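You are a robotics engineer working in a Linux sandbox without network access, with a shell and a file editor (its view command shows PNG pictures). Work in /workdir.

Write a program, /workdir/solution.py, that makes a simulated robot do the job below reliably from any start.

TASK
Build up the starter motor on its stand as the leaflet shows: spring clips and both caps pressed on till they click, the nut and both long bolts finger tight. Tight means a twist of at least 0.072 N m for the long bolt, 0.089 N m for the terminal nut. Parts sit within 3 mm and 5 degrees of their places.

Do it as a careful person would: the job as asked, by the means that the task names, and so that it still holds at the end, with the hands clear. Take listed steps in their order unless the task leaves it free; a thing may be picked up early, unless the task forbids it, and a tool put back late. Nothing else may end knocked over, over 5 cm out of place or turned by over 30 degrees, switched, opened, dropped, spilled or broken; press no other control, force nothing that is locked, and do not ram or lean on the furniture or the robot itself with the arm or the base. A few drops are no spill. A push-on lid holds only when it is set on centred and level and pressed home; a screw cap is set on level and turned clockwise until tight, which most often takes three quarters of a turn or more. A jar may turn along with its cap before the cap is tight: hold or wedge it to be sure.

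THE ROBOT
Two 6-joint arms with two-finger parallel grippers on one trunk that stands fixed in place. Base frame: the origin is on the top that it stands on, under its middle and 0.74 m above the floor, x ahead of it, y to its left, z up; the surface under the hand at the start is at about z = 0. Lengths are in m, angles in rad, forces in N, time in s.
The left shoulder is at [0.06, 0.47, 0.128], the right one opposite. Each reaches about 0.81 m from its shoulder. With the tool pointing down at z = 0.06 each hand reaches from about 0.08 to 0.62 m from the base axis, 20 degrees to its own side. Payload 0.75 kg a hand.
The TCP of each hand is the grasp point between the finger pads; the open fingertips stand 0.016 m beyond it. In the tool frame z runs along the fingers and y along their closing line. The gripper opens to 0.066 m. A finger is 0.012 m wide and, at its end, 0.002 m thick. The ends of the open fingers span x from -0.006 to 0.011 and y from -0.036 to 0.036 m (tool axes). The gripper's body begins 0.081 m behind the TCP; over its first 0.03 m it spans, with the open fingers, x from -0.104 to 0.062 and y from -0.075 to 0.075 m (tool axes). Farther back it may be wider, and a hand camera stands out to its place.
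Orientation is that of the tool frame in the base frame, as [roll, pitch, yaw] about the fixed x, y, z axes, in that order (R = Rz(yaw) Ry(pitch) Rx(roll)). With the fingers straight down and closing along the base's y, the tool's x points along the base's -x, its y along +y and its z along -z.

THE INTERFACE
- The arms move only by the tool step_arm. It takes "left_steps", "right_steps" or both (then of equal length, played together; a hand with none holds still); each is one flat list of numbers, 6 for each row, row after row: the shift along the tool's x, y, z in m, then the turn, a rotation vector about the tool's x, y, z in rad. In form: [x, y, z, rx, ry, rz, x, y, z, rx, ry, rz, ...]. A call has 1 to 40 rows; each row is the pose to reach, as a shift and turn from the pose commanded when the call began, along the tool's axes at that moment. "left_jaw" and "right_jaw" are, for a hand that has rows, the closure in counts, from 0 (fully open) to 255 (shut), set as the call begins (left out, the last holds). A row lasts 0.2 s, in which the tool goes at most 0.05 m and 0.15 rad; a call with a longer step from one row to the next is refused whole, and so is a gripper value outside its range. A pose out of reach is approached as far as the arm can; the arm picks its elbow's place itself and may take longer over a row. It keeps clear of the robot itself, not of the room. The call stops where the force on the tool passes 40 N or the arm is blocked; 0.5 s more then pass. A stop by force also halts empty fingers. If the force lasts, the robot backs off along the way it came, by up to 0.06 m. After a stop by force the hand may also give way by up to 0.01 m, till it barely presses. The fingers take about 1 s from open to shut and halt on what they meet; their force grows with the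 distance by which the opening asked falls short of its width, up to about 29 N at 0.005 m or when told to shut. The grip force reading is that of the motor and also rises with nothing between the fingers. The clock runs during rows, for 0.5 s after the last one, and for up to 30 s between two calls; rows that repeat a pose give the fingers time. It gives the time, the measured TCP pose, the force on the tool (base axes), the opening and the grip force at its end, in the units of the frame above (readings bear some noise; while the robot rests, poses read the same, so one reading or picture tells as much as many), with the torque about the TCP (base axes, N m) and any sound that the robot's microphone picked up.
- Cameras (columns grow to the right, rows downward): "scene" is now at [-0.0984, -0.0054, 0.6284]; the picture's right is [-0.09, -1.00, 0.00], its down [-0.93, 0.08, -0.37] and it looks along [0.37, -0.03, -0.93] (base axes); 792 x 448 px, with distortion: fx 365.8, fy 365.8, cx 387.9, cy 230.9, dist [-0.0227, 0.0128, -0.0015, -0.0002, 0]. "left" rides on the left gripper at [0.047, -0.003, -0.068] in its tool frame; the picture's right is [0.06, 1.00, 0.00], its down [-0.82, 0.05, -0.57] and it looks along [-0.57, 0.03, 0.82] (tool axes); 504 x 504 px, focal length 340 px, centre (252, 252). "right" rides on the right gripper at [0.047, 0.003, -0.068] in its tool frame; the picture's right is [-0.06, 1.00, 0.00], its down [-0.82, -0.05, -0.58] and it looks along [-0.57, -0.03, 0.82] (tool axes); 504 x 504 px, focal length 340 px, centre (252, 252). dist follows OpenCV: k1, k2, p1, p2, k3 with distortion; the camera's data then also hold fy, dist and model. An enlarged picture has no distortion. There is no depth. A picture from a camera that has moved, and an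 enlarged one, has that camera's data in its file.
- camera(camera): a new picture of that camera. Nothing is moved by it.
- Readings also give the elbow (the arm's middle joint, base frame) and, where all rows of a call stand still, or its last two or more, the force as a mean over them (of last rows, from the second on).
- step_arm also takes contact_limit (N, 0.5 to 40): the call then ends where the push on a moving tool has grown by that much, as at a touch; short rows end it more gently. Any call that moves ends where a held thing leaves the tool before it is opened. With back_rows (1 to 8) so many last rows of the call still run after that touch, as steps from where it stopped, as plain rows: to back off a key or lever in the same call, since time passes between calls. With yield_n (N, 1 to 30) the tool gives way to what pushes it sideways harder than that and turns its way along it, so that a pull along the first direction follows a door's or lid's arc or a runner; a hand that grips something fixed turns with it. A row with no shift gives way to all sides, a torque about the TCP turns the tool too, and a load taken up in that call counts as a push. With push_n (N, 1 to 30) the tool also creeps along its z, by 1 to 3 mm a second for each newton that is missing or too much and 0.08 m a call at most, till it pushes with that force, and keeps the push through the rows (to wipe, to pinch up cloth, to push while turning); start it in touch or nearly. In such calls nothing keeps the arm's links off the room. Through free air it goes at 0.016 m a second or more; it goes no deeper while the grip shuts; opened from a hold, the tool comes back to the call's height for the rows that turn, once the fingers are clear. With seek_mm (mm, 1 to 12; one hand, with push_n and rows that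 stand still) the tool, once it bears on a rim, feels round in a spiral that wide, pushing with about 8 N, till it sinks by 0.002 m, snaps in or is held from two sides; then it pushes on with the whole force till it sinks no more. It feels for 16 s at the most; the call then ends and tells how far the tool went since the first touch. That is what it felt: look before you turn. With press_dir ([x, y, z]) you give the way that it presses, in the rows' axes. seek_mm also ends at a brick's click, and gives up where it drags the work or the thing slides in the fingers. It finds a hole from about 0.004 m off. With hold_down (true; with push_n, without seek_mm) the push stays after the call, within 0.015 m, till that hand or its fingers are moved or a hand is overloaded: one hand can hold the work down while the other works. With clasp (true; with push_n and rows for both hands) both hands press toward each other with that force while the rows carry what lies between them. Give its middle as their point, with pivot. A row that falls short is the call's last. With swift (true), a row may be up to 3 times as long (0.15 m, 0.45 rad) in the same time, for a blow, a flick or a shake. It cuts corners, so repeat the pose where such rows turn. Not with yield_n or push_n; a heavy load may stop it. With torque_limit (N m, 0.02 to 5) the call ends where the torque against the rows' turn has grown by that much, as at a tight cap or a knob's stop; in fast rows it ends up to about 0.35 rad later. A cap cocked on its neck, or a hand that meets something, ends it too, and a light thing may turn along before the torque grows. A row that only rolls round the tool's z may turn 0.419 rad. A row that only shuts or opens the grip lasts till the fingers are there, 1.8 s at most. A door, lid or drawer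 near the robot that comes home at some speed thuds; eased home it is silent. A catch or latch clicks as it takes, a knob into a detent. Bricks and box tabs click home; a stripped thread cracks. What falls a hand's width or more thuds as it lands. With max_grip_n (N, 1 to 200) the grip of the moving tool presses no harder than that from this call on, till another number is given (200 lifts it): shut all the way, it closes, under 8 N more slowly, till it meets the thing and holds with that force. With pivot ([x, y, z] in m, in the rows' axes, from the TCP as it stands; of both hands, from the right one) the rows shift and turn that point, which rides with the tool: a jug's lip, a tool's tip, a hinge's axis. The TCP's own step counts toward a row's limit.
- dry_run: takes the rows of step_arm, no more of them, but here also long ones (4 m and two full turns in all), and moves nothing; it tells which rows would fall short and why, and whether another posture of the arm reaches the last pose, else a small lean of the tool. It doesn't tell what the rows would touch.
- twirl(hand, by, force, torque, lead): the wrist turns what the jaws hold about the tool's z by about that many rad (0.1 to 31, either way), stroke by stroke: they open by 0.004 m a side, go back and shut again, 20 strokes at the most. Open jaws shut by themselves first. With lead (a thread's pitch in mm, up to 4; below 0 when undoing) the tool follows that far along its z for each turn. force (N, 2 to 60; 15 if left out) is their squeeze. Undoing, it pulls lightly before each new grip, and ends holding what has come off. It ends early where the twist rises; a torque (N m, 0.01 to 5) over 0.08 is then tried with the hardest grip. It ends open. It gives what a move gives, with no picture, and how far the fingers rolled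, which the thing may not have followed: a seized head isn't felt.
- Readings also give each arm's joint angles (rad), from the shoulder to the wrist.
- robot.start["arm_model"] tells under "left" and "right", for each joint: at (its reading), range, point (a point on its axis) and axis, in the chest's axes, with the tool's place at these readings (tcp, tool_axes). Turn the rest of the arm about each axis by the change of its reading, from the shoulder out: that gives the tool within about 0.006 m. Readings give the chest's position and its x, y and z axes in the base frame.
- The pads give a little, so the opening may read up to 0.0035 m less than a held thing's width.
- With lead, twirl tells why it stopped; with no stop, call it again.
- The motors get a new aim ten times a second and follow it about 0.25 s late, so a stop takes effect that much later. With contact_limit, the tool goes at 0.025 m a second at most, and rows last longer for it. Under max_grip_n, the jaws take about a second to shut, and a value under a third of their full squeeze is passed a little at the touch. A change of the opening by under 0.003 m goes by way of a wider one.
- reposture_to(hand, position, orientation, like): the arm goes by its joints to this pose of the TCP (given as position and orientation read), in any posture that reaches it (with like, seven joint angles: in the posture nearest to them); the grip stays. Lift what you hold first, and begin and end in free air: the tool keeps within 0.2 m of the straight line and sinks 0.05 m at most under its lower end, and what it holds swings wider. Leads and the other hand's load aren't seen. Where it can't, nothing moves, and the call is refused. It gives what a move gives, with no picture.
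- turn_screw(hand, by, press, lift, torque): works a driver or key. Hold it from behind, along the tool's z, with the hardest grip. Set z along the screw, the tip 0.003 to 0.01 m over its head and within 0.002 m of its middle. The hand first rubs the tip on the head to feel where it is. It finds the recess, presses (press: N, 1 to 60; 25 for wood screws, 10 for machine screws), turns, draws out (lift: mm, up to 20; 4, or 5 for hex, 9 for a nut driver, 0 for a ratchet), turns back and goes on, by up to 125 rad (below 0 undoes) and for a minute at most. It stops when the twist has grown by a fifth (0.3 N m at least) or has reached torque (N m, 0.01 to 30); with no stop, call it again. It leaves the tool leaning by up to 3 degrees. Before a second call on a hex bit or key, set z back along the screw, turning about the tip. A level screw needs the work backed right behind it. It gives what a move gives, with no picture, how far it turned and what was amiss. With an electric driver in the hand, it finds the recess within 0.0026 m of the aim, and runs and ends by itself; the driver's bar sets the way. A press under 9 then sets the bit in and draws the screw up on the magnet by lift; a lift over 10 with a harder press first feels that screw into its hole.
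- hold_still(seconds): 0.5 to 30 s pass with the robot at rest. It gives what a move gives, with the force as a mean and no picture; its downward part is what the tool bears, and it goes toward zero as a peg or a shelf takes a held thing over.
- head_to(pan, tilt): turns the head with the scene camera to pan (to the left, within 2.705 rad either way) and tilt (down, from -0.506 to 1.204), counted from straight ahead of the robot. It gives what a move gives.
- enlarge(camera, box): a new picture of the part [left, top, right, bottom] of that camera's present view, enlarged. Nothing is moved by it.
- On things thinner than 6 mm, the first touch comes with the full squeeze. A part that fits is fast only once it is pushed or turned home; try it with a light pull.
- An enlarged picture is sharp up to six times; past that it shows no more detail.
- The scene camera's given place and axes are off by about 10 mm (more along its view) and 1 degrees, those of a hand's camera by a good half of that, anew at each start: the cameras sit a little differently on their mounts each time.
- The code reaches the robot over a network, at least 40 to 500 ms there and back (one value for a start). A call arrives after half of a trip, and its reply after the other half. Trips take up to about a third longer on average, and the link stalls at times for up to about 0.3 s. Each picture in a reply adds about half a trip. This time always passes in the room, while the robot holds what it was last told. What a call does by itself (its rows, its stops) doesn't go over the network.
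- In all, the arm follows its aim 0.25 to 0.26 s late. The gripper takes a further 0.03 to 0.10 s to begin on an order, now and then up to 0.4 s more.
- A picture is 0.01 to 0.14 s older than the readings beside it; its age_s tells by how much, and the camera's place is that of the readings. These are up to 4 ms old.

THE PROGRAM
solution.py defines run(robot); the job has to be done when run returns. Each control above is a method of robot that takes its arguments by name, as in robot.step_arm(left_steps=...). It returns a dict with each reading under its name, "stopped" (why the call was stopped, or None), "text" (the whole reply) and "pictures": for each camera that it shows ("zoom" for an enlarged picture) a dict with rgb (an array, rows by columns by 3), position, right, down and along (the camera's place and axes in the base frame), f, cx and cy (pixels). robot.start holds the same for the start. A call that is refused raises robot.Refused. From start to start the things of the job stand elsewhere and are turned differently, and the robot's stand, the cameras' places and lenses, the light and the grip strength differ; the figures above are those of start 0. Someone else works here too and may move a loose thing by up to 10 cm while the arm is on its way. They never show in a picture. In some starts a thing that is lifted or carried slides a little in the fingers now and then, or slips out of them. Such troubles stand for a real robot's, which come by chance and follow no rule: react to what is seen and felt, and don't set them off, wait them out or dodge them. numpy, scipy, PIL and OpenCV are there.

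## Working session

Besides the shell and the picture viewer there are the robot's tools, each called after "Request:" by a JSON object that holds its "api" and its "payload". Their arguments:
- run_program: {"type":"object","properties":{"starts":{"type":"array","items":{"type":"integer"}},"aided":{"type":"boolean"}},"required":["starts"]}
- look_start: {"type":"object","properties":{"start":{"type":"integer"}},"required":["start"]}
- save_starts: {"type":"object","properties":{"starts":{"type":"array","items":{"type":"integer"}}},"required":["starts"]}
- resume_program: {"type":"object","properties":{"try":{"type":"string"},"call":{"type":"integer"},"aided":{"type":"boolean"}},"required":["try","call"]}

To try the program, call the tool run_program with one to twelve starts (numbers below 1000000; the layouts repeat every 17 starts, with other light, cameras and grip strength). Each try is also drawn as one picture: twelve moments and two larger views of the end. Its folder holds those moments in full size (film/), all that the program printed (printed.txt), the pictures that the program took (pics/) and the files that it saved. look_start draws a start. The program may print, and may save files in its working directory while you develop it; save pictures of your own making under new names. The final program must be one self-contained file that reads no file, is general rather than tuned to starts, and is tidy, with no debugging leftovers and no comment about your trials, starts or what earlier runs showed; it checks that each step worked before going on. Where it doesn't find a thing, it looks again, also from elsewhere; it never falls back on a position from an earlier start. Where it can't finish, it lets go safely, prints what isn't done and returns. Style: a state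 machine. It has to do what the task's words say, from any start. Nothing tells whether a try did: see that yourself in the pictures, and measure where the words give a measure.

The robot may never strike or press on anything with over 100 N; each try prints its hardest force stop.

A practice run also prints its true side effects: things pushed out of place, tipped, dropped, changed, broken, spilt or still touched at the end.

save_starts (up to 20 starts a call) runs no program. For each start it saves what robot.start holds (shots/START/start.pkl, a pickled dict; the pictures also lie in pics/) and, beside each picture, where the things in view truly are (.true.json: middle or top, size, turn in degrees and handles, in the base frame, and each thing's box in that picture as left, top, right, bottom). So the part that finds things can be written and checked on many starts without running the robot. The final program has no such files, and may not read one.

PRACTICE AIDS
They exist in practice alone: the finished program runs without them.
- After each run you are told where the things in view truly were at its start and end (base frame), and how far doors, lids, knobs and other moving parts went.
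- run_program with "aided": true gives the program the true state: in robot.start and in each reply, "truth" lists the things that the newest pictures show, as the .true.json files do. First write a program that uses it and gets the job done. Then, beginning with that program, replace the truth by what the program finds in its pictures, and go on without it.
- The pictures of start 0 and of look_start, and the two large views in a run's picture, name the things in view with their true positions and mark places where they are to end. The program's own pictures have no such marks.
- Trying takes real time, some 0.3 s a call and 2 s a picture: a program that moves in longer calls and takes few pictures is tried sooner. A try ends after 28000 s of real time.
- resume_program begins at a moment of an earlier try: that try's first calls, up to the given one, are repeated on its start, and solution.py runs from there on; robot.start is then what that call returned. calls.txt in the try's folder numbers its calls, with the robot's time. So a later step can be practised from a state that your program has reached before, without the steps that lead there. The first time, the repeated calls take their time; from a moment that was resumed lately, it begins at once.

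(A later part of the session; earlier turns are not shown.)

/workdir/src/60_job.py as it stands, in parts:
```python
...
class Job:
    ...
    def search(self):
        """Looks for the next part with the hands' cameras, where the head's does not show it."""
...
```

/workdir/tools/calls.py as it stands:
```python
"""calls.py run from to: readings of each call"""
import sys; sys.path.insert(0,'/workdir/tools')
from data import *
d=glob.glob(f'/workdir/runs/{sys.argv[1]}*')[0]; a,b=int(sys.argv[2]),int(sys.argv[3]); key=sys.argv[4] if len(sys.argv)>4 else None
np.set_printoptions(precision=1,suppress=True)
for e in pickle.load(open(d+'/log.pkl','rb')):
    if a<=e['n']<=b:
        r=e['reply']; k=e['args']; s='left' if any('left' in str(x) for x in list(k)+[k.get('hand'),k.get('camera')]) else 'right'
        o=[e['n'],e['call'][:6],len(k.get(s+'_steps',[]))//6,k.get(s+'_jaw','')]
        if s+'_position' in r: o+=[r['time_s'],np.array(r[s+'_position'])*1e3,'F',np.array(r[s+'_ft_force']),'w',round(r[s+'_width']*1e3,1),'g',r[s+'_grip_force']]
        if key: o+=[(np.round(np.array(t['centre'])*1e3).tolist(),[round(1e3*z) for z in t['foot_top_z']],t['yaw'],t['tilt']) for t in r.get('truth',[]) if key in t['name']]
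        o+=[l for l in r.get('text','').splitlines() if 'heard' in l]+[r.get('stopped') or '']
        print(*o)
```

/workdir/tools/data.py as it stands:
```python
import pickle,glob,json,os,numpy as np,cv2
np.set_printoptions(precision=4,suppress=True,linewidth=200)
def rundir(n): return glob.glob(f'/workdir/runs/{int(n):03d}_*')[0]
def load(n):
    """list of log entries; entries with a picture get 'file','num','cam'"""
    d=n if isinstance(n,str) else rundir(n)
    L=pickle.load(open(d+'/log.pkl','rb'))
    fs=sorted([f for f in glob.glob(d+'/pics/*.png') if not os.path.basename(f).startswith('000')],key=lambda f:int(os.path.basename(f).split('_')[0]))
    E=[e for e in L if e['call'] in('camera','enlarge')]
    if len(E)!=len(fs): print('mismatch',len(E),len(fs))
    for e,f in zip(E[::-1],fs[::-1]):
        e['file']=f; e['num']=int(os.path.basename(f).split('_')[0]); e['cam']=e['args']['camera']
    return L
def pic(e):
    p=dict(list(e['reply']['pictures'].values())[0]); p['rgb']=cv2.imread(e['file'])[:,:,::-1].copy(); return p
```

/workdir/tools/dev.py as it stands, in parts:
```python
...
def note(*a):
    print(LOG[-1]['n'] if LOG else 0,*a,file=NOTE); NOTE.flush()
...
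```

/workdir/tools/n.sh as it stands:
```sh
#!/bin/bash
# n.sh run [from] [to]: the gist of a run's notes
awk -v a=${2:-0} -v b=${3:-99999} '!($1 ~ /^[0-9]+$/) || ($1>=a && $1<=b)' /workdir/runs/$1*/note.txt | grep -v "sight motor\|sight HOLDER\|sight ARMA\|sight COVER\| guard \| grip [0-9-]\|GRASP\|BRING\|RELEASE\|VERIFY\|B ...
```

View /workdir/runs/031_start83/film.png

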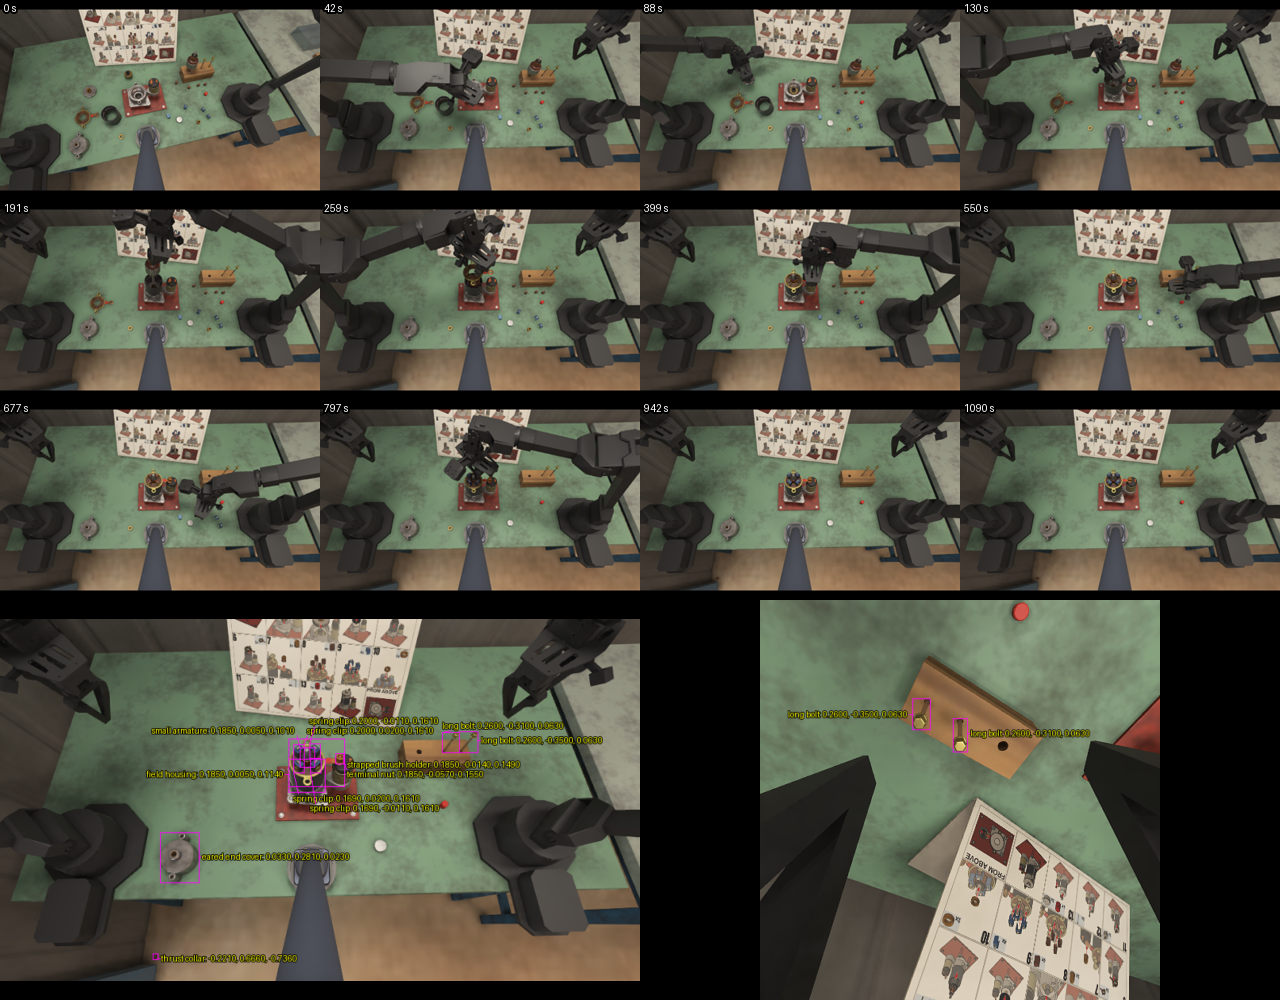

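```bash
cd /workdir && python tools/calls.py 031_start83 512 521; python tools/show.py 031_start83 510 516 519 --sc 2 --crop 420 --cols 3; grep -h -A3 "CHOOSE thrust" runs/03*/note.txt >/dev/null; for d in runs/029* runs/03*; do echo -n "$d "; awk '/CHOOSE thrust/{f=1} f&&/lowered|grasped|held COLLAR/{printf "%s | ", $0} /CHOOSE end/{exit}' $d/note.txt | sed 's/  */ /g; s/±[^|]*//g' | cut -c1-200; echo; done
```

```text
512 step_a 4  814.7 [ 38.3 112.9  20.1] F [-0.5 -2.9  5.7] w 39.0 g 0.1 
513 step_a 3  816.0 [ 38.3 113.4  17.1] F [ 0.2 -7.9  1.9] w 39.0 g 0.1 
514 step_a 1 255 817.4 [ 38.2 113.7  17.1] F [ 0.9  3.  -0.3] w 16.9 g 21.2 
515 step_a 5  819.0 [ 38.2 115.2  44. ] F [ 0.8  1.4 -8.8] w 16.9 g 21.5 
516 camera 0  
517 step_a 14  822.4 [141.   21.  231.8] F [  2.9 -20.4   8.8] w 0.0 g 16.3 heard: thud stopped in row 11 (left hand): the held thing left the tool; the commanded pose is now the measured one
518 repost 0  823.2 [140.1  23.  232.9] F [-2.1 11.9 -9.7] w 0.0 g 16.4 heard: thud, thud 
519 camera 0  
520 step_a 1 209 824.8 [140.5  22.8 233.5] F [ 0.3  0.6 -3.1] w 12.1 g 0.1 heard: thud, thud 
521 step_a 7  826.9 [141.2  22.8 282.2] F [ -4.6  22.4 -13.7] w 12.1 g 0.0 
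runs/029_start52 518 lowered [ 0.4 -1. 1.2] | 519 grasped 17.4 | 521 held COLLAR 0.72 145 [ 0.2 -0.7 -2.2 -0.1 0.6 0. ] | 524 held COLLAR 0.77 145 [-0.1 0. -1. 0.4 0.2 -0. ] | 

runs/029_start63 486 lowered [ 0. 0.5 -1.4] | 487 grasped 16.7 | 489 held COLLAR 0.69 134 [-1.6 3. -1.4 1.4 0.8 -0. ] | 491 held COLLAR 0.6 133 [ 0. -0. -0.4 -1.4 -1. 0. ] | 493 held COLLAR 0.53 132 [-0. -0. -0.3 -0.8

runs/029_start64 429 lowered [-0.5 -1.2 0. ] | 430 grasped 17.6 | 432 held COLLAR 0.66 142 [ 0.1 0.1 -0.5 -1.1 0.9 0. ] | 434 held COLLAR 0.7 140 [-0.2 0.2 -1.1 0.9 0.1 -0.1] | 

runs/029_start67 
runs/030_start67 504 lowered [-1.2 0.9 -1.4] | 505 grasped 16.7 | 507 held COLLAR 0.69 131 [ 0.4 0.1 -1.1 -1.4 2.5 -0. ] | 509 held COLLAR 0.65 132 [ 0.1 0.1 -0.6 -0.5 0.3 -0. ] | 

runs/030_start70 
runs/030_start71 443 lowered [ 2.6 0.3 -0.4] | 444 grasped 18.2 | 446 held COLLAR 0.75 139 [-0.8 -1.6 0.5 1.2 -1.2 -0. ] | 448 held COLLAR 0.66 141 [ 0.1 0.2 0.1 0.7 -0.2 -0. ] | 450 held COLLAR 0.63 141 [ 0.1 0.2 0.2

runs/030_start73 
runs/030_start75 500 lowered [ 1.8 1.5 -1.1] | 501 grasped 16.8 | 503 held COLLAR 0.65 139 [-0.4 -0.2 -0.3 0.3 -1.6 0. ] | 505 held COLLAR 0.65 139 [ 0.1 0. 0. -0.2 0.2 -0. ] | 507 held COLLAR 0.67 139 [ 0.1 0. 0. -0.

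runs/030_start77 428 lowered [-0.4 0.3 0.4] | 429 grasped 17.8 | 431 held COLLAR 0.72 138 [ 0.1 -0.3 -0.1 2.1 -0.8 0. ] | 433 held COLLAR 0.62 138 [ 0. 0. -0.1 -0. 0.2 0. ] | 435 held COLLAR 0.65 138 [ 0. -0.1 -0.1 -0

runs/030_start78 477 lowered [-0.5 0.4 0.4] | 478 grasped 17.3 | 480 held COLLAR 0.64 137 [-0.3 0.1 -0.4 -0.1 0.2 -0. ] | 482 held COLLAR 0.63 137 [ 0.1 0. 0.1 -0.2 0.2 0. ] | 

runs/030_start79 482 lowered [-0.8 -0.4 0.7] | 483 grasped 17.0 | 485 held COLLAR 0.72 136 [ 0.1 -0.9 -0.4 1.9 -0.1 -0. ] | 487 held COLLAR 0.54 135 [ 0. -0.1 -0.3 2. 0.4 -0. ] | 489 held COLLAR 0.58 134 [-0. 0.2 -0. 

runs/031_start82 469 lowered [-0.8 0.4 -0.8] | 470 grasped 17.5 | 472 held COLLAR 0.7 136 [-0.4 -0.3 0.7 -1.4 3. -0. ] | 474 held COLLAR 0.62 136 [-0.3 -0.2 0.2 -0.5 -0. -0. ] | 

runs/031_start83 513 lowered [ 0.2 0.4 -1.1] | 514 grasped 16.9 | 516 held COLLAR 0.68 133 [ 0.3 -0.2 -1.7 2.4 1.3 -0. ] | 

runs/031_start85 474 lowered [-1.7 0.4 -0.4] | 475 grasped 16.7 | 477 held COLLAR 0.74 148 [-0.9 -1.8 -2.7 0.1 -0.6 -0. ] | 479 held COLLAR 0.7 147 [-0.1 -0.4 -3. 0.5 -0.9 -0. ] | 

runs/031_start87 694 lowered [ 0.4 1.7 -0.5] | 695 grasped 17.2 | 697 held COLLAR 0.71 134 [ 0.1 -1.6 1.6 0.8 -0.4 -0. ] | 699 held COLLAR 0.58 135 [-0.1 0.6 0.7 1.7 0.8 -0. ] | 701 held COLLAR 0.59 135 [-0.1 0.2 0.3 

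runs/031_start89 482 lowered [ 0.8 0.3 -0.4] | 483 grasped 17.0 | 485 held COLLAR 0.65 133 [ 0.6 0.4 -1.2 -1.4 1.9 -0. ] | 487 held COLLAR 0.61 134 [ 0. -0. -0.2 0.1 -0.3 -0. ] | 

runs/031_start90 457 lowered [ 1.6 -0.1 1. ] | 458 grasped 17.2 | 460 held COLLAR 0.82 136 [ 0.2 -0.5 -0.2 -0.5 -0.3 -0. ] | 462 held COLLAR 0.7 134 [-0. 0. -0.1 0.2 0.1 -0. ] | 464 held COLLAR 0.66 136 [ 0. 0. -0. -0

runs/031_start91 435 lowered [0.4 0.6 0.3] | 436 grasped 17.8 | 438 held COLLAR 0.71 141 [ 0.4 -0.1 1. 1.3 1. -0. ] | 440 held COLLAR 0.57 141 [-0.2 0.2 0.3 0. 0.8 -0. ] | 442 held COLLAR 0.64 141 [-0.1 0.1 0.2 1.1 0.

runs/031_start93 446 lowered [-0.5 0.6 -1.5] | 447 grasped 17.0 | 449 held COLLAR 0.67 132 [-0.3 0.1 -1.4 -0.3 -0.5 -0. ] | 451 held COLLAR 0.65 132 [-0.2 -0. -0.3 -0.2 -0.2 -0. ] | 
```

View /tmp/a.png

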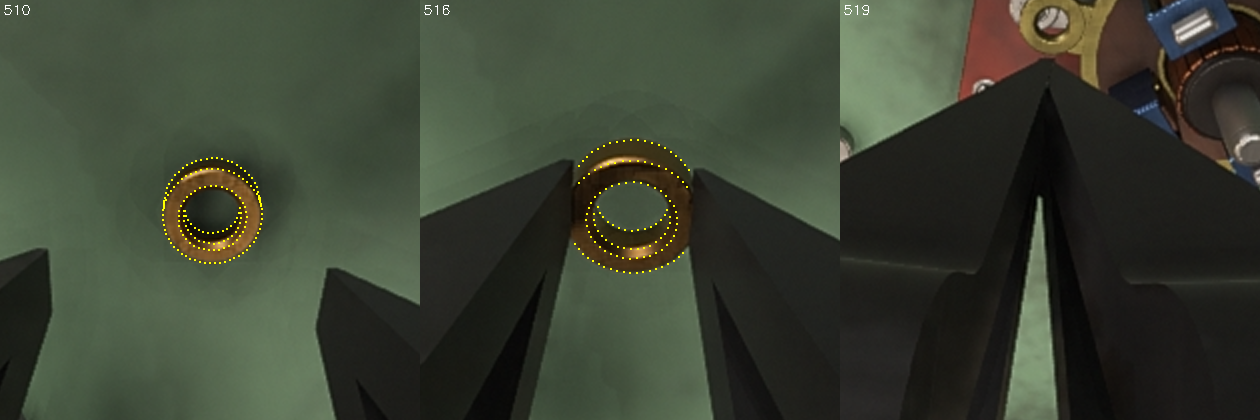

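```bash
cd /workdir && grep -l "left the tool" runs/*/note.txt; grep -h "left the tool" runs/*/note.txt | grep STOPPED | cut -c1-100; grep -c "thud" runs/02[3-9]*/note.txt runs/03*/note.txt | grep -v ":0"; echo; cat > /tmp/t2.py <<'EOF'
import re,glob,numpy as np
for d in sorted(glob.glob('/workdir/runs/029*')+glob.glob('/workdir/runs/03*')):
    out=[];kind=None;k=0
    for l in open(d+'/note.txt'):
        m=re.search('CHOOSE (.*)',l)
        if m: kind=m[1].strip()
        if ' grasped ' in l: k=0
        m=re.search(r'^(\d+)\s+hold ([\d.]+) \[(.*)\]',l)
        if m:
            v=np.array(m[3].split(),float)
            if k>0 and (np.linalg.norm(v[:3])>1.0) or k==0 and np.linalg.norm(v[:3])>2.5: out.append(f"{m[1]} {kind.split()[-1]}#{k} {v[:3]}")
            k+=1
    print(d[-11:],' | '.join(out))
EOF
python /tmp/t2.py
```

```text
runs/015_start0/note.txt
runs/015_start3/note.txt
runs/020_start17/note.txt
runs/025_start33/note.txt
runs/030_start67/note.txt
runs/030_start71/note.txt
runs/030_start75/note.txt
runs/030_start78/note.txt
runs/030_start79/note.txt
runs/031_start83/note.txt
runs/031_start93/note.txt
221 STOPPED step_arm stopped in row 6 (right hand): the held thing left the tool; the commanded pose
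27 STOPPED step_arm stopped in row 4 (left hand): the held thing left the tool; the commanded pose i
78 STOPPED step_arm stopped in row 3 (left hand): the held thing left the tool; the commanded pose i
235 STOPPED step_arm stopped in row 8 (left hand): the held thing left the tool; the commanded pose 
598 STOPPED step_arm stopped in row 16 (right hand): the held thing left the tool; the commanded pos
649 STOPPED step_arm stopped in row 13 (right hand): the held thing left the tool; the commanded pos
682 STOPPED step_arm stopped in row 21 (right hand): the held thing left the tool; the commanded pos
711 STOPPED step_arm stopped in row 1 (right hand): the held thing left the tool; the commanded pose
553 STOPPED step_arm stopped in row 20 (right hand): the held thing left the tool; the commanded pos
590 STOPPED step_arm stopped in row 8 (right hand): the held thing left the tool; the commanded pose
621 STOPPED step_arm stopped in row 15 (right hand): the held thing left the tool; the commanded pos
680 STOPPED step_arm stopped in row 3 (right hand): the held thing left the tool; the commanded pose
711 STOPPED step_arm stopped in row 8 (right hand): the held thing left the tool; the commanded pose
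742 STOPPED step_arm stopped in row 13 (right hand): the held thing left the tool; the commanded pos
805 STOPPED step_arm stopped in row 1 (right hand): the held thing left the tool; the commanded pose
823 STOPPED step_arm stopped in row 13 (right hand): the held thing left the tool; the commanded pos
624 STOPPED step_arm stopped in row 16 (right hand): the held thing left the tool; the commanded pos
712 STOPPED step_arm stopped in row 1 (right hand): the held thing left the tool; the commanded pose
730 STOPPED step_arm stopped in row 12 (right hand): the held thing left the tool; the commanded pos
791 STOPPED step_arm stopped in row 12 (right hand): the held thing left the tool; the commanded pos
851 STOPPED step_arm stopped in row 6 (right hand): the held thing left the tool; the commanded pose
649 STOPPED step_arm stopped in row 8 (right hand): the held thing left the tool; the commanded pose
684 STOPPED step_arm stopped in row 1 (right hand): the held thing left the tool; the commanded pose
731 STOPPED step_arm stopped in row 6 (right hand): the held thing left the tool; the commanded pose
712 STOPPED step_arm stopped in row 11 (right hand): the held thing left the tool; the commanded pos
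790 STOPPED step_arm stopped in row 7 (right hand): the held thing left the tool; the commanded pose
851 STOPPED step_arm stopped in row 1 (right hand): the held thing left the tool; the commanded pose
869 STOPPED step_arm stopped in row 8 (right hand): the held thing left the tool; the commanded pose
917 STOPPED step_arm stopped in row 16 (right hand): the held thing left the tool; the commanded pos
517 STOPPED step_arm stopped in row 11 (left hand): the held thing left the tool; the commanded pose
565 STOPPED step_arm stopped in row 16 (right hand): the held thing left the tool; the commanded pos
684 STOPPED step_arm stopped in row 7 (right hand): the held thing left the tool; the commanded pose
runs/031_start83/note.txt:3

029_start52 116 armature#0 [1.1 2.2 1. ] | 567 bolt#0 [ 2.6 -0.7 -0.4]
029_start63 104 armature#0 [2.1 2.4 0.7] | 489 collar#0 [-1.2  2.4 -0.3]
029_start64 105 armature#0 [-1.9  2.  -0. ] | 479 bolt#0 [ 1.5  3.5 -0.1] | 563 bolt#0 [ 0.9  2.4 -0.5]
029_start67 
030_start67 560 bolt#1 [ 1.8  2.8 -0.6] | 562 bolt#2 [0.6 0.9 0. ]
030_start70 
030_start71 120 armature#0 [1.9 2.6 0.5] | 496 bolt#0 [ 2.7 -1.7 -0.5]
030_start73 
030_start75 86 housing#0 [-1.2  2.4  0.1] | 298 brush#1 [ 1.  -0.3  0.1] | 555 bolt#0 [ 1.8  1.9 -0.4]
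030_start77 104 armature#0 [-0.1  3.7  0.4]
030_start78 181 nut#1 [-0.2  0.1 -1.6] | 527 bolt#0 [ 2.4 -2.4 -0.1]
030_start79 108 armature#0 [1.9 1.7 0.2] | 110 armature#1 [ 0.1 -2.  -0.6] | 135 armature#2 [-1.   1.1 -3.6] | 583 bolt#8 [-1.3 -1.4  0.4] | 591 bolt#9 [-2.1 -0.   0.3] | 648 bolt#18 [-4.2 -0.1  0.7]
031_start82 71 housing#1 [-0.7  1.9 -4.1] | 106 armature#0 [2.1 0.6 1.5] | 268 brush#1 [-1.   0.1 -0.3] | 496 cover#1 [-0.2 -0.9 -1.3] | 699 cap#0 [-0.1  0.6 -2.9]
031_start83 111 armature#0 [1.8 3.3 0.5] | 167 holder#1 [-0.4  0.4 -3.4] | 181 holder#3 [ 0.6 -1.4 -0.2]
031_start85 477 collar#0 [-1.  -1.9 -1.3] | 479 collar#1 [-0.1 -0.4 -2. ] | 622 bolt#0 [ 2.7 -1.  -1.7]
031_start87 105 armature#0 [3.4 1.1 0.9] | 171 nut#0 [ 1.2 -1.9 -1.7] | 748 bolt#0 [ 2.3 -0.8 -0.6]
031_start89 108 armature#0 [-0.9  3.4 -0.8]
031_start90 70 housing#0 [-0.4  2.5 -0.7] | 601 bolt#0 [ 3.1  1.7 -0.9]
031_start91 123 armature#0 [1.7 1.7 0.8] | 578 bolt#0 [2.5 0.3 0.1]
031_start93 495 bolt#0 [ 2.5 -0.5 -0.6] | 612 bolt#0 [ 1.2  2.2 -0.7]
```

```bash
cd /workdir && tools/n.sh 020_start17 62 80; tools/n.sh 025_start33 222 237; tools/n.sh 031_start85 468 495; grep -n "def collar\|COLLAR\|def bolt_shape\|def brush_shape\|def holder_shape\|GREY_CAP\|RED_CAP" -A7 src/30_models.py | sed -n 1,70p
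```

```text
64 sight PLATE 0.63 380 [0.6 -0.5 -0.6 0. 0.5 0. ] | verify felt [0.1 0.1 1. -0.4 -0.6 -30.2] seen [0.3 -0.7 -0.4 0.2 0.5 -30.2] TRUE re plate [-0.5 -1. ] z[78, 97] yaw -113.0 tilt 0 | [104s] CHOOSE field housing
65 grips 13.5 0.0 23 True
67 sight HOUSING 0.69 259 [0.1 -0. -0.1 0.1 0.1 -1.5] | part [0.1 -0.1 -0. 0. 0. 0. ] [-68.9 127.2 -0. ] 0 TRUE housing [-69.5 127. ] z[0, 64] yaw -91.0 tilt 0
70 lowered [-0.2 0.1 -0.3]
71 grasped 3.2
73 held HOUSING 0.59 162 [1.3 2.4 -1.1 -0. -1.2 -0.7] | hold 7.6 [1.3 2.4 -1.1 0. -1.1 -0.7]
75 held HOUSING 0.37 180 [6.2 -0.9 -6.5 -1. -6.4 -0. ] | hold 124.1 [7.6 1.4 -7.4 -1.1 -7.5 -0.7] | align [-1.8 0.6 5.2] [-2.2 5.5 0.3]
77 held HOUSING 0.26 210 [11.4 -10.2 -13.3 -5.7 -10.5 1.4] | trouble the field housing is no longer in the hand | [122s] RECOVER
78 STOPPED step_arm stopped in row 3 (left hand): the held thing left the tool; the commanded pose is now the measured one
79 trouble the left arm stopped short: stopped in row 3 (left hand): the held thing left the tool; the commanded pose is now the measured one | [125s] RECOVER

225 sight PLATE 0.64 342 [-0.1 0.7 -0.5 -0.1 0.4 0. ] | verify felt [-0.3 1.2 -0.4 0.2 0.2 -59.9] seen [0.6 0.4 -0.5 0. 0.4 -59.9] TRUE re plate [0.5 0. ] z[78, 97] yaw -158.0 tilt 0 | [414s] CHOOSE field housing | [414s] PLAN
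226 grips 13.5 left 0.0 23 True
228 sight HOUSING 0.72 245 [-0.5 -0.5 0.1 -0. -0. -0. ] | part [-0.5 -0.4 0. -0. -0. -0. ] [-51. 159.1 0. ] 2 TRUE housing [-50.5 159. ] z[0, 64] yaw -104.0 tilt 0
231 lowered [-0.5 -0. -1.8]
232 grasped 3.2
234 held HOUSING 0.61 177 [0. 1.3 -0.2 0.1 -0.3 -0.4] | hold 1.5 [0. 1.2 -0.3 0.1 -0.3 -0.4]
235 STOPPED step_arm stopped in row 8 (left hand): the held thing left the tool; the commanded pose is now the measured one
236 trouble the left arm stopped short: stopped in row 8 (left hand): the held thing left the tool; the commanded pose is now the measured one | [430s] RECOVER

468 [836s] EXAMINE | [836s] PLAN
469 grips 9.4 left 22.9 39 True
471 sight COLLAR 0.8 171 [1.1 -1.6 -0. 0.1 -0. 1. ] | part [1.1 -1.6 -0. 0. -0. -0. ] [-162. 65.5 -0. ] 0
474 lowered [-1.7 0.4 -0.4]
475 grasped 16.7
476 [852s] SIZE_UP
477 held COLLAR 0.74 148 [-0.9 -1.8 -2.7 0.1 -0.6 -0. ] | hold 8.7 [-1. -1.9 -1.3 0.1 -0.4 -0. ]
479 held COLLAR 0.7 147 [-0.1 -0.4 -3. 0.5 -0.9 -0. ] | hold 24.2 [-0.1 -0.4 -2. 0.8 -1.3 0.1] | align [-0.2 -0.3 -3.3] [0.9 1.3 -0.6]
482 entry [-0.3 -0.6 0.2]
483 stage 17.5 [-0.5 0.8 -1.2]
484 stage 11.7 [0.1 0.6 0.1]
485 stage 5.8 [-0.3 0.1 2.3]
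486 stage 0.0 [-0.2 0.6 -0.6]
490 sight COLLAR 0.78 119 [0.6 0.6 -1.8 0.1 0. 0. ] | verify felt [0.2 -0.5 1. 0.1 0.4 -59.9] seen [0.8 -0.2 -1.3 0. 0.1 -59.9] | [874s] CHOOSE end cover | [874s] EXAMINE | [874s] PLAN
491 grips 13.5 left 0.0 42 True
493 part [-0.3 0.8 0.1 0. 0. 0.3] [-149.7 251. 0.1] 161
42:def holder_shape():
43-    s = Shape(1.5).turned([(35, 7.2), (31.1, 8.1), (14, 8.1)], fill=[(35, 4, 8, 14)])
44-    for at in EARS:
45-        s.turned([(8, 8), (3.8, 7.1)], fill=[(8, 4, 7.9, 3.8)], at=at)
46-    s.turned([(9.05, 7.1), (4.95, 7.1)], fill=[(9, 4, 7, 5)], at=BIG_STUD)
47-    s.box(-6.3, 6.3, -45.4, -37.2, 4, 8, "t")
48-    s.box(-5.5, 5.5, -54, -34, 4, 7, "")
49-    for turn in BOX_TURNS:
--
66:def brush_shape():
67-    s = Shape(0.7)
68-    s.box(-5.85, 5.85, -3.9, 3.9, 0, 15.5)
69-    return s
70-
71-
72-def clip_shape():
73-    s = Shape(0.8)
--
93:def bolt_shape():
94-    s = Shape(0.8).turned([(6.3, 108.7), (2.3, 0.5)], fill=[(6.2, 108, 109.3)])
95-    s.hexagon(9.85, 109.5, 116.5, edges="ts")
96-    s.spacing = 2.0
97-    return s.turned(walls=[(2.35, 0.5, 108)])
98-
99-
100-PINION = Shape(1.5).turned([(20, 17.2), (20, 28.8), (18, 30.9), (10, 30.9), (10, 42.5), (7.7, 43), (5.7, 41)],
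--
108:COLLAR = Shape(1).turned([(9.5, 0.3), (9.5, 6.5), (6.5, 7), (5.5, 6), (5.5, 1)], [(9.5, 0.3, 6.5, 5.5)])
109:GREY_CAP = Shape(1).turned([(11.2, 0.1), (13.4, 0.2), (13.4, 9.7)], [(13.4, 0.2, 9.7)])
110:RED_CAP = Shape(1).turned([(4, 0.2), (7.5, 0.4), (7.5, 12.3), (7.5, 15.5)], [(7.5, 0.4, 15.5)])
111-STAND, FEET, RACK, HOLDER, COVER = stand_shape(), feet_shape(), rack_shape(), holder_shape(), cover_shape()
112-BRUSH, CLIP, NUT, BOLT = brush_shape(), clip_shape(), nut_shape(), bolt_shape()
```

```bash
cd /workdir && tools/n.sh 031_start87 160 420 | cut -c1-260
```

```text
161 verify felt [-0.1 0.1 -0.2 0.5 0. -0.1] seen [0. -0.1 -1.1 0. 0. -0.4] | [288s] CHOOSE terminal nut
162 [293s] EXAMINE | [293s] PLAN
163 grips 12.5 right 0.0 33 True
165 sight NUT 0.6 215 [2.2 1.7 -0.9 -0.1 0. -13.4] | part [1.6 2.1 -0.1 -0. -0. -3.3] [-90.1 -167.5 -0.1] -3
168 lowered [-0.9 1. -0.1]
169 grasped 12.3
170 [308s] SIZE_UP
171 held NUT 0.55 121 [1.2 -2. -2. -3.3 -2.4 -0.1] | hold 17.5 [1.2 -1.9 -1.7 -3.3 -2.5 -0.1]
173 held NUT 0.51 121 [0. -0.5 -0.8 -1. -0.3 -0.2] | hold 3.0 [-0. -0.1 -0.2 -0.3 -0.1 -0.1] | align [-0.6 1.7 -8. ] [-0.6 0.4 0.2]
175 held NUT 0.53 122 [0.1 -0.5 -0.5 -1.8 -0.5 0.1] | hold 4.1 [-0. -0.1 -0.1 -0.5 -0.1 0. ] | align [-0.4 1.4 1.7] [-0.3 0.4 -0. ]
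177 entry [0.3 -0.2 1.1]
178 stage 10.5 [-0.1 0.4 -2.7]
179 stage 5.0 [-0.5 0. -7.2] | missed [0.5 -0. ] 12.2 [-0.4 0. ]
181 held NUT 0.54 120 [0. -0.3 -0.3 -0.9 -0.1 0. ] | hold 1.1 [-0. -0.1 -0.1 -0.2 -0. 0. ] | align [-0.3 0.2 0.2] [-0.6 0.2 -0.3]
182 entry [-0.5 0.2 -1.9]
183 stage 10.5 [-0.9 -0.9 -1.5]
184 stage 5.0 [-0.9 -1.2 -6.8] | missed [0.5 1.2] 11.8 [-0.4 0. ]
186 held NUT 0.53 120 [-0. -0.2 -0.3 -0.2 0.2 -0.1] | hold 0.4 [-0. -0. -0.1 -0. 0.1 -0. ] | align [0.2 0.4 1. ] [0.3 0.2 0.1]
187 entry [0.2 -0.1 1.1]
188 stage 10.5 [-0.3 0.4 -1.8]
189 stage 5.0 [-0.5 0. -7.2] | missed [0.1 -0. ] 12.2 [-0.6 0. ]
191 held NUT 0.53 120 [-0. -0.2 -0.2 -0.6 0. -0.1] | hold 0.5 [-0. -0. -0. -0.1 0. -0. ] | align [-0.2 0.4 0.8] [-0.5 0.4 -0.1]
194 entry [-0.7 -0.2 -1.2]
195 stage 10.5 [-0.5 0.1 -1.6]
196 stage 5.0 [-0.5 -0.2 -7. ] | missed [-0.1 0.2] 12.0 [-0.6 -0.6]
198 held NUT 0.53 124 [-0.1 -0.1 0.1 -0.7 0. -0.1] | hold 0.6 [-0. -0. 0. -0.2 -0. -0. ] | align [0.3 1.1 1.3] [-0.3 0.3 0.1]
199 entry [0.2 0.1 -1.2]
200 stage 10.5 [0.1 -0.3 -2.5]
201 stage 5.0 [0.2 -0.5 -7.3] | missed [-0.8 -0.1] 12.3 [0. -0.8]
203 held NUT 0.52 122 [0. -0.2 -0.1 -0.8 -0.1 -0. ] | hold 0.6 [0. -0. -0. -0.2 -0. -0. ] | align [-0.7 1.3 0.6] [-0.4 0.5 0. ]
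204 entry [-0. 0.1 0.3]
205 stage 10.5 [1.2 0.2 -2. ]
206 stage 5.0 [1.1 -0.2 -7.3] | missed [-1.1 -0.6] 12.3 [0.2 -0.8]
208 held NUT 0.52 121 [0. -0.2 -0.1 -0.4 -0. -0. ] | hold 0.3 [0. -0. 0. -0.1 -0. -0. ] | align [0.5 0.7 0.2] [0. 0.1 -0.1]
209 entry [-0.2 0.2 0.9]
210 stage 10.5 [0.1 -0.3 -1.8]
211 stage 5.0 [-0.1 -0.5 -7.2] | missed [0.3 -0.3] 12.2 [-0.6 0.8]
213 held NUT 0.54 120 [-0. -0.2 -0.1 -0.4 0. -0.1] | hold 0.3 [-0. -0. 0. -0.1 -0. -0. ] | align [0.4 -0.3 0.7] [0. -0.1 -0.3]
216 entry [0. 1. 0.2]
217 stage 10.5 [0.8 0.2 -1.5]
218 stage 5.0 [0.5 -0.3 -7. ] | trouble the terminal nut does not go in | [382s] RECOVER
219 [384s] SIZE_UP
221 held NUT 0.58 120 [-0. 0.2 -0.2 1.2 0.6 0.1] | hold 1.4 [-0. 0.2 -0.1 0.9 0.4 0.1]
223 held NUT 0.52 120 [-0. -0.2 -0.6 -0.4 0.1 -0. ] | hold 1.2 [-0. -0. -0.1 -0.1 0. -0. ] | align [1. 0.5 -7.3] [-0.5 0. -0.1]
225 held NUT 0.53 121 [-0. -0.2 -0.4 -0.5 0. 0.1] | hold 0.9 [-0. -0. -0.1 -0.1 0. 0. ] | align [-0.1 0.8 1.6] [0.1 -0.1 -0.2]
228 entry [0.4 0.7 0.8]
229 stage 10.5 [0.3 -0.3 -1.4]
230 stage 5.0 [0.2 -0.3 -6.6] | missed [-0.2 0.3] 11.6 [0.2 -0.4]
232 held NUT 0.53 120 [-0. -0.1 0.2 -1.3 -0.3 0.1] | hold 2.3 [-0. 0. 0. -0.3 -0.1 0. ] | align [0.5 -0.5 -0.5] [-0.8 0.5 0.1]
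233 entry [-0.2 -0.2 2.2]
234 stage 10.5 [-0.4 -0.1 -2.2]
235 stage 5.0 [-0.5 -0.4 -6.8] | missed [0.7 0. ] 11.8 [-0.2 -0.4]
237 held NUT 0.52 120 [-0. -0.1 -0. -0.8 -0.1 0. ] | hold 0.6 [-0. -0. -0. -0.2 -0. 0. ] | align [-0.2 0.3 -0.3] [-0.1 0. -0. ]
238 entry [-0.2 -0.3 -0.3]
239 stage 10.5 [-0.1 -0.5 -1.2]
240 stage 5.0 [-0.3 -0.8 -6.6] | missed [0.1 0.4] 11.6 [-0.2 -0.6]
242 held NUT 0.52 119 [-0. -0.1 0.1 -0.6 -0. -0.1] | hold 0.4 [-0. -0. 0. -0.1 -0. -0. ] | align [0.5 0.7 1.1] [-0.1 0.2 -0.2]
243 entry [-0.5 -0.3 0.5]
244 stage 10.5 [-0. 0.2 -1.7]
245 stage 5.0 [-0.1 -0.2 -7.1] | missed [-0.1 -0.4] 12.1 [-0.8 -0.2]
247 held NUT 0.53 120 [-0. 0. 0.4 -1. -0.3 -0.1] | hold 1.2 [-0. -0. 0. -0.2 -0.1 -0. ] | align [0.7 0.1 1.1] [0.1 0.2 -0. ]
248 entry [-0.1 -0.3 -0.8]
249 stage 10.5 [-0.4 0.2 -1.5]
250 stage 5.0 [-0.6 -0.1 -7. ] | missed [-0.2 -0.1] 12.0 [0.6 -0.8]
252 held NUT 0.53 119 [-0. -0.1 -0.1 0. 0.2 -0.1] | hold 0.1 [-0. -0. -0. 0. 0. -0.] | align [-0.3 -0. 0.6] [-0.5 0. -0.2]
253 entry [-0.3 -0.2 0.2]
254 stage 10.5 [-0.4 -0.7 -1.5]
255 stage 5.0 [-0.5 -0.8 -6.6] | missed [1.1 -0. ] 11.6 [-1. 0.]
257 held NUT 0.53 120 [-0. -0. -0.1 0.4 0.3 -0.1] | hold 0.4 [-0. -0. 0. 0.1 0.1 -0. ] | align [1.1 0.7 0.6] [0.3 0. -0.1]
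258 entry [0.3 -0.3 1.2]
259 stage 10.5 [-0.3 0.2 -1.5]
260 stage 5.0 [-0.5 -0.1 -6.9] | missed [-0.5 0.1] 11.9 [0.4 -1. ]
262 held NUT 0.52 120 [0. -0.1 -0.1 -0.3 -0. -0.1] | hold 0.1 [-0. -0. -0. -0.1 -0. -0. ] | align [0.7 0.4 0.3] [-0.5 0.3 -0.1]
264 entry [0.1 0.3 -0.4]
265 stage 10.5 [-0. 0.4 -1.5]
266 stage 5.0 [-0.2 0.2 -7. ] | trouble the terminal nut does not go in | [460s] RECOVER
267 [462s] SET_DOWN
268 landing [61. -177.7 22.7] 5.7 0.6
272 lowered [-0.6 -0.9 0.7]
276 [482s] EXAMINE
278 lies 2/-163:0.66x228 93/23:0.35x219 94/-159:0.42x227 177/-146:0.49x219 2/-164:0.66x227 | sight NUT 0.62 228 [-1.4 -0.6 -1.6 -0.1 0. 0.3] | part [0. 0. 0. 0. 0. 0.] [-127.6 -188.4 -0.1] -1 | [485s] PLAN
279 grips 13.5 right 0.0 33 True
281 sight NUT 0.53 229 [0.9 0. -0.8 0.1 0.1 -9.9] | part [1. 0. -0.1 0. 0. 0.2] [-126.6 -188.4 -0.2] -1
284 lowered [1. -0.4 0.2]
285 grasped 12.1
286 [503s] SIZE_UP
287 held NUT 0.59 119 [-1.2 2.3 -2.5 1.9 1. 0.6] | hold 11.6 [-0.9 1.6 -1.2 1.4 0.7 0.5]
289 held NUT 0.58 118 [-0.4 0.9 -1.4 0.9 0.8 0.5] | hold 2.8 [-0.1 0.2 -0.2 0.2 0.2 0.1] | align [2.3 -0.2 -1.8] [-0.1 -0. -0.3]
291 entry [0.2 0.1 0.8]
292 stage 10.5 [0. 0.1 -1.9]
293 stage 5.0 [-0.3 -0.5 -7.3] | missed [0.3 0.5] 12.3 [-0.2 -0.2]
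295 held NUT 0.57 118 [-0.4 1.1 -1.5 1.2 0.5 0.2] | hold 3.2 [-0.1 0.2 -0.2 0.3 0.1 0.1] | align [0. 0.2 0.2] [-0.1 0.2 -0.1]
296 entry [0.2 -0.4 -0.6]
297 stage 10.5 [-0.4 -0.1 -1.7]
298 stage 5.0 [-0.8 -0.9 -7. ] | missed [0.6 0.7] 12.0 [-0.2 -0.2]
300 held NUT 0.59 118 [-0.3 0.8 -1.2 1. 0.5 0. ] | hold 2.2 [-0. 0.1 -0.2 0.2 0.1 0. ] | align [-0.8 -0.4 0.7] [-0.2 0.2 -0.1]
303 entry [0.3 1.2 0.2]
304 stage 10.5 [-0.1 -0.4 -1.7]
305 stage 5.0 [-0.3 -1.2 -7.1] | missed [0.1 1. ] 12.1 [-0.2 -0.4]
307 held NUT 0.56 118 [-0.2 0.7 -0.9 0.8 0.4 -0.1] | hold 1.4 [-0. 0.1 -0.1 0.2 0.1 -0. ] | align [0.2 -0.9 -0. ] [-0.4 0.1 0. ]
310 entry [-0.3 0.5 -1. ]
311 stage 10.5 [-0.5 -0.2 -1.6]
312 stage 5.0 [-0.6 -0.7 -6.8] | missed [0.4 0.3] 11.8 [-0.2 -0.4]
314 held NUT 0.58 118 [-0.1 0.6 -0.9 0.5 0.2 -0.2] | hold 1.2 [-0. 0.1 -0.1 0.1 0. -0. ] | align [0.1 0.3 0.8] [-0.8 0.3 -0.2]
315 entry [-0. 0.1 0.8]
316 stage 10.5 [0.1 -0.6 -1.3]
317 stage 5.0 [0. -0.7 -6.7] | missed [-0.2 0.3] 11.7 [-0.2 -0.6]
319 held NUT 0.56 118 [-0.2 0.6 -0.8 0.6 0.3 -0. ] | hold 0.9 [-0. 0.1 -0.1 0.1 0.1 -0. ] | align [0.2 0.1 0.3] [-0. 0. -0.1]
320 entry [-0.3 -0.1 2.3]
321 stage 10.5 [-0.4 -0.4 -1.4]
322 stage 5.0 [-0.5 -0.6 -6.8] | missed [0.3 0. ] 11.8 [-0.4 -0.6]
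324 held NUT 0.57 118 [-0.2 0.5 -0.7 0.7 0.4 -0. ] | hold 0.9 [-0. 0.1 -0.1 0.1 0.1 -0. ] | align [-0.3 -0. 0.2] [-0.2 0.1 -0. ]
325 entry [-0.1 -0.1 1.7]
326 stage 10.5 [-0.4 0. -1.5]
327 stage 5.0 [-0.4 -0.1 -6.9] | missed [-0. -0.5] 11.9 [-0.8 -0.2]
329 held NUT 0.59 118 [-0.2 0.5 -0.7 0.5 0.3 -0.1] | hold 0.9 [-0. 0.1 -0.1 0.1 0.1 -0. ] | align [0.4 0.3 0.2] [-0.2 -0.1 -0. ]
330 entry [0.3 0.4 -1. ]
331 stage 10.5 [0.4 -0.3 -1.3]
332 stage 5.0 [0.3 -0.4 -6.8] | trouble the terminal nut does not go in | [572s] RECOVER
333 [574s] SIZE_UP
335 held NUT 0.61 118 [-0.2 0.4 -1. 0. -0.7 0.8] | hold 2.3 [-0.1 0.2 -0.6 -0. -0.5 0.6]
337 held NUT 0.55 118 [-0.1 0.1 -0.5 -0.6 0.2 -0. ] | hold 1.1 [0. 0. -0.1 -0.1 0. 0. ] | align [1. 1.7 -13.1] [-1. 0.1 -0.4]
339 held NUT 0.58 118 [-0.1 0.5 -0.5 0.4 0.5 -0.2] | hold 1.2 [-0. 0.1 -0.1 0.1 0.1 -0. ] | align [-0.1 0.3 2. ] [0. 0.2 -0.1]
340 entry [0.5 -0.3 0.7]
341 stage 10.5 [-0.1 -0.5 -1.2]
342 stage 5.0 [-0.2 -0.7 -6. ]
343 pushed 5.0 [-0.4 -1. -6.1] | missed [0.4 1. ] 11.1 [0. -0.2]
345 held NUT 0.57 118 [-0.1 0.5 -0.6 0.5 0.4 -0.3] | hold 1.1 [-0. 0.1 -0.1 0.1 0.1 -0.1] | align [-0.2 -0.8 0.5] [0.1 -0. 0. ]
347 entry [-0.2 -0.2 -1.6]
348 stage 10.5 [0. -1.1 -2.4]
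349 stage 5.0 [-0.2 -1. -6. ]
350 pushed 5.0 [-0.5 -1.5 -5.8] | missed [0.5 1.3] 10.8 [0. -0.2]
352 held NUT 0.56 118 [-0.1 0.5 -0.6 0.5 0.3 -0.3] | hold 1.0 [-0. 0.1 -0.1 0.1 0.1 -0.1] | align [0.6 0.4 -1. ] [-0.3 0.1 -0. ]
353 entry [-0.1 -0.3 -0.6]
354 stage 10.5 [-0.2 0.2 -0.4]
355 stage 5.0 [-0.3 -0.1 -5.9]
356 pushed 5.0 [-0.4 -0.6 -5.7] | missed [0.4 0.4] 10.7 [-0.2 -0.2]
358 held NUT 0.57 118 [-0.1 0.4 -0.5 0.6 0.4 -0.3] | hold 1.1 [-0. 0.1 -0.1 0.1 0.1 -0.1] | align [0.3 0.3 -0.2] [-0.4 0.2 0. ]
359 entry [-0.4 -0.4 -1.4]
360 stage 10.5 [-0.1 0.4 -0.2]
361 stage 5.0 [-0.2 0.3 -5.8]
362 pushed 5.0 [-0.3 0.1 -5.8] | missed [0.1 -0.3] 10.8 [-0.6 0. ]
364 held NUT 0.6 118 [-0.1 0.4 -0.3 0.6 0.5 -0.4] | hold 1.1 [-0. 0.1 -0. 0.1 0.1 -0.1] | align [0.2 0.7 0.2] [0.1 0.1 -0. ]
365 entry [-0.4 0.1 -0.1]
366 stage 10.5 [-0.6 0.4 -0.3]
367 stage 5.0 [-0.7 0.1 -5.8]
368 pushed 5.0 [-0.6 -0.2 -6. ] | missed [-0. 0.2] 11.0 [-0.8 -0.2]
370 held NUT 0.59 118 [-0.1 0.2 -0.3 0.3 0.4 -0.2] | hold 0.4 [-0. 0. -0. 0.1 0.1 -0. ] | align [0.2 0.4 0.9] [-0. 0.1 -0.2]
371 entry [0. 0.3 0.9]
372 stage 10.5 [-0.2 0.4 -0.1]
373 stage 5.0 [-0.4 -0. -5.5]
374 pushed 5.0 [-0.5 -0.4 -5.4] | missed [-0.3 0.2] 10.4 [-0.4 -0.8]
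376 held NUT 0.59 118 [-0.1 0.2 -0.2 0.4 0.3 -0.1] | hold 0.3 [-0. 0. -0. 0.1 0.1 -0. ] | align [0.3 -0.9 1.1] [0.2 0. -0.2]
379 entry [-0.2 -1.4 0.5]
380 stage 10.5 [-0.7 -0.8 -0. ]
381 stage 5.0 [-0.8 -0.9 -5.6]
382 pushed 5.0 [-0.9 -0.9 -5.5] | missed [0.5 0.1] 10.5 [-0.6 -0.8]
384 held NUT 0.58 118 [-0.1 0.2 -0.3 0.3 0.2 -0.4] | hold 0.6 [-0. 0. -0. 0.1 0. -0.1] | align [0.5 0.8 -1.3] [-0.2 0.1 -0.2]
385 entry [0.2 0.3 -0.7]
386 stage 10.5 [0. -0.4 -1.1]
387 stage 5.0 [0.3 -0.4 -5.6]
388 pushed 5.0 [0. -0.6 -5.7] | trouble the terminal nut does not go in | [663s] RECOVER
389 [664s] SET_DOWN
390 landing [60.2 -280.4 23.1] 3.4 0.5
394 lowered [-1.8 0.7 0.1]
398 [685s] EXAMINE
400 lies 2/-25:0.70x228 94/-13:0.42x227 94/-13:0.43x226 178/-9:0.55x202 2/-26:0.70x228 | sight NUT 0.68 229 [0.2 -0.4 -0.3 0.1 0. -10.1] | part [0. 0. 0. 0. 0. 0.] [-122.3 -286.9 -0. ] 31 | [688s] PLAN
403 grips 13.5 right 0.0 33 True
405 sight NUT 0.59 230 [-0.7 -0.1 -0.9 0. 0.1 -13.8] | part [-0.6 -0.4 -0.1 0. 0. -3.5] [-122.6 -287.5 -0.1] 27
408 lowered [-0.7 -0.4 0.2]
409 grasped 12.4
410 [710s] SIZE_UP
411 held NUT 0.53 132 [0.7 0.9 -0.6 1.6 -1.7 -0.2] | hold 5.5 [0.5 0.7 -0.3 1.2 -1.2 -0.1]
413 held NUT 0.54 128 [0.6 0.9 -1.3 0.5 0.2 0.5] | hold 4.4 [0.1 0.2 -0.1 0.1 0. 0.2] | align [-0.4 -1. -7.5] [-0.6 0. -0.1]
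415 held NUT 0.55 131 [0.8 1.1 -1.5 1.2 -0.5 0.6] | hold 5.9 [0.2 0.2 -0.2 0.2 -0.1 0.1] | align [0.6 -0.5 0.4] [-0.6 0.2 -0.2]
416 entry [0.1 -0.2 -0.1]
417 stage 10.5 [-0.7 -0.3 -2.8]
418 stage 5.0 [-1.8 -0.9 -4.6]
419 pushed 5.0 [-1.4 -1. -1.1]
```

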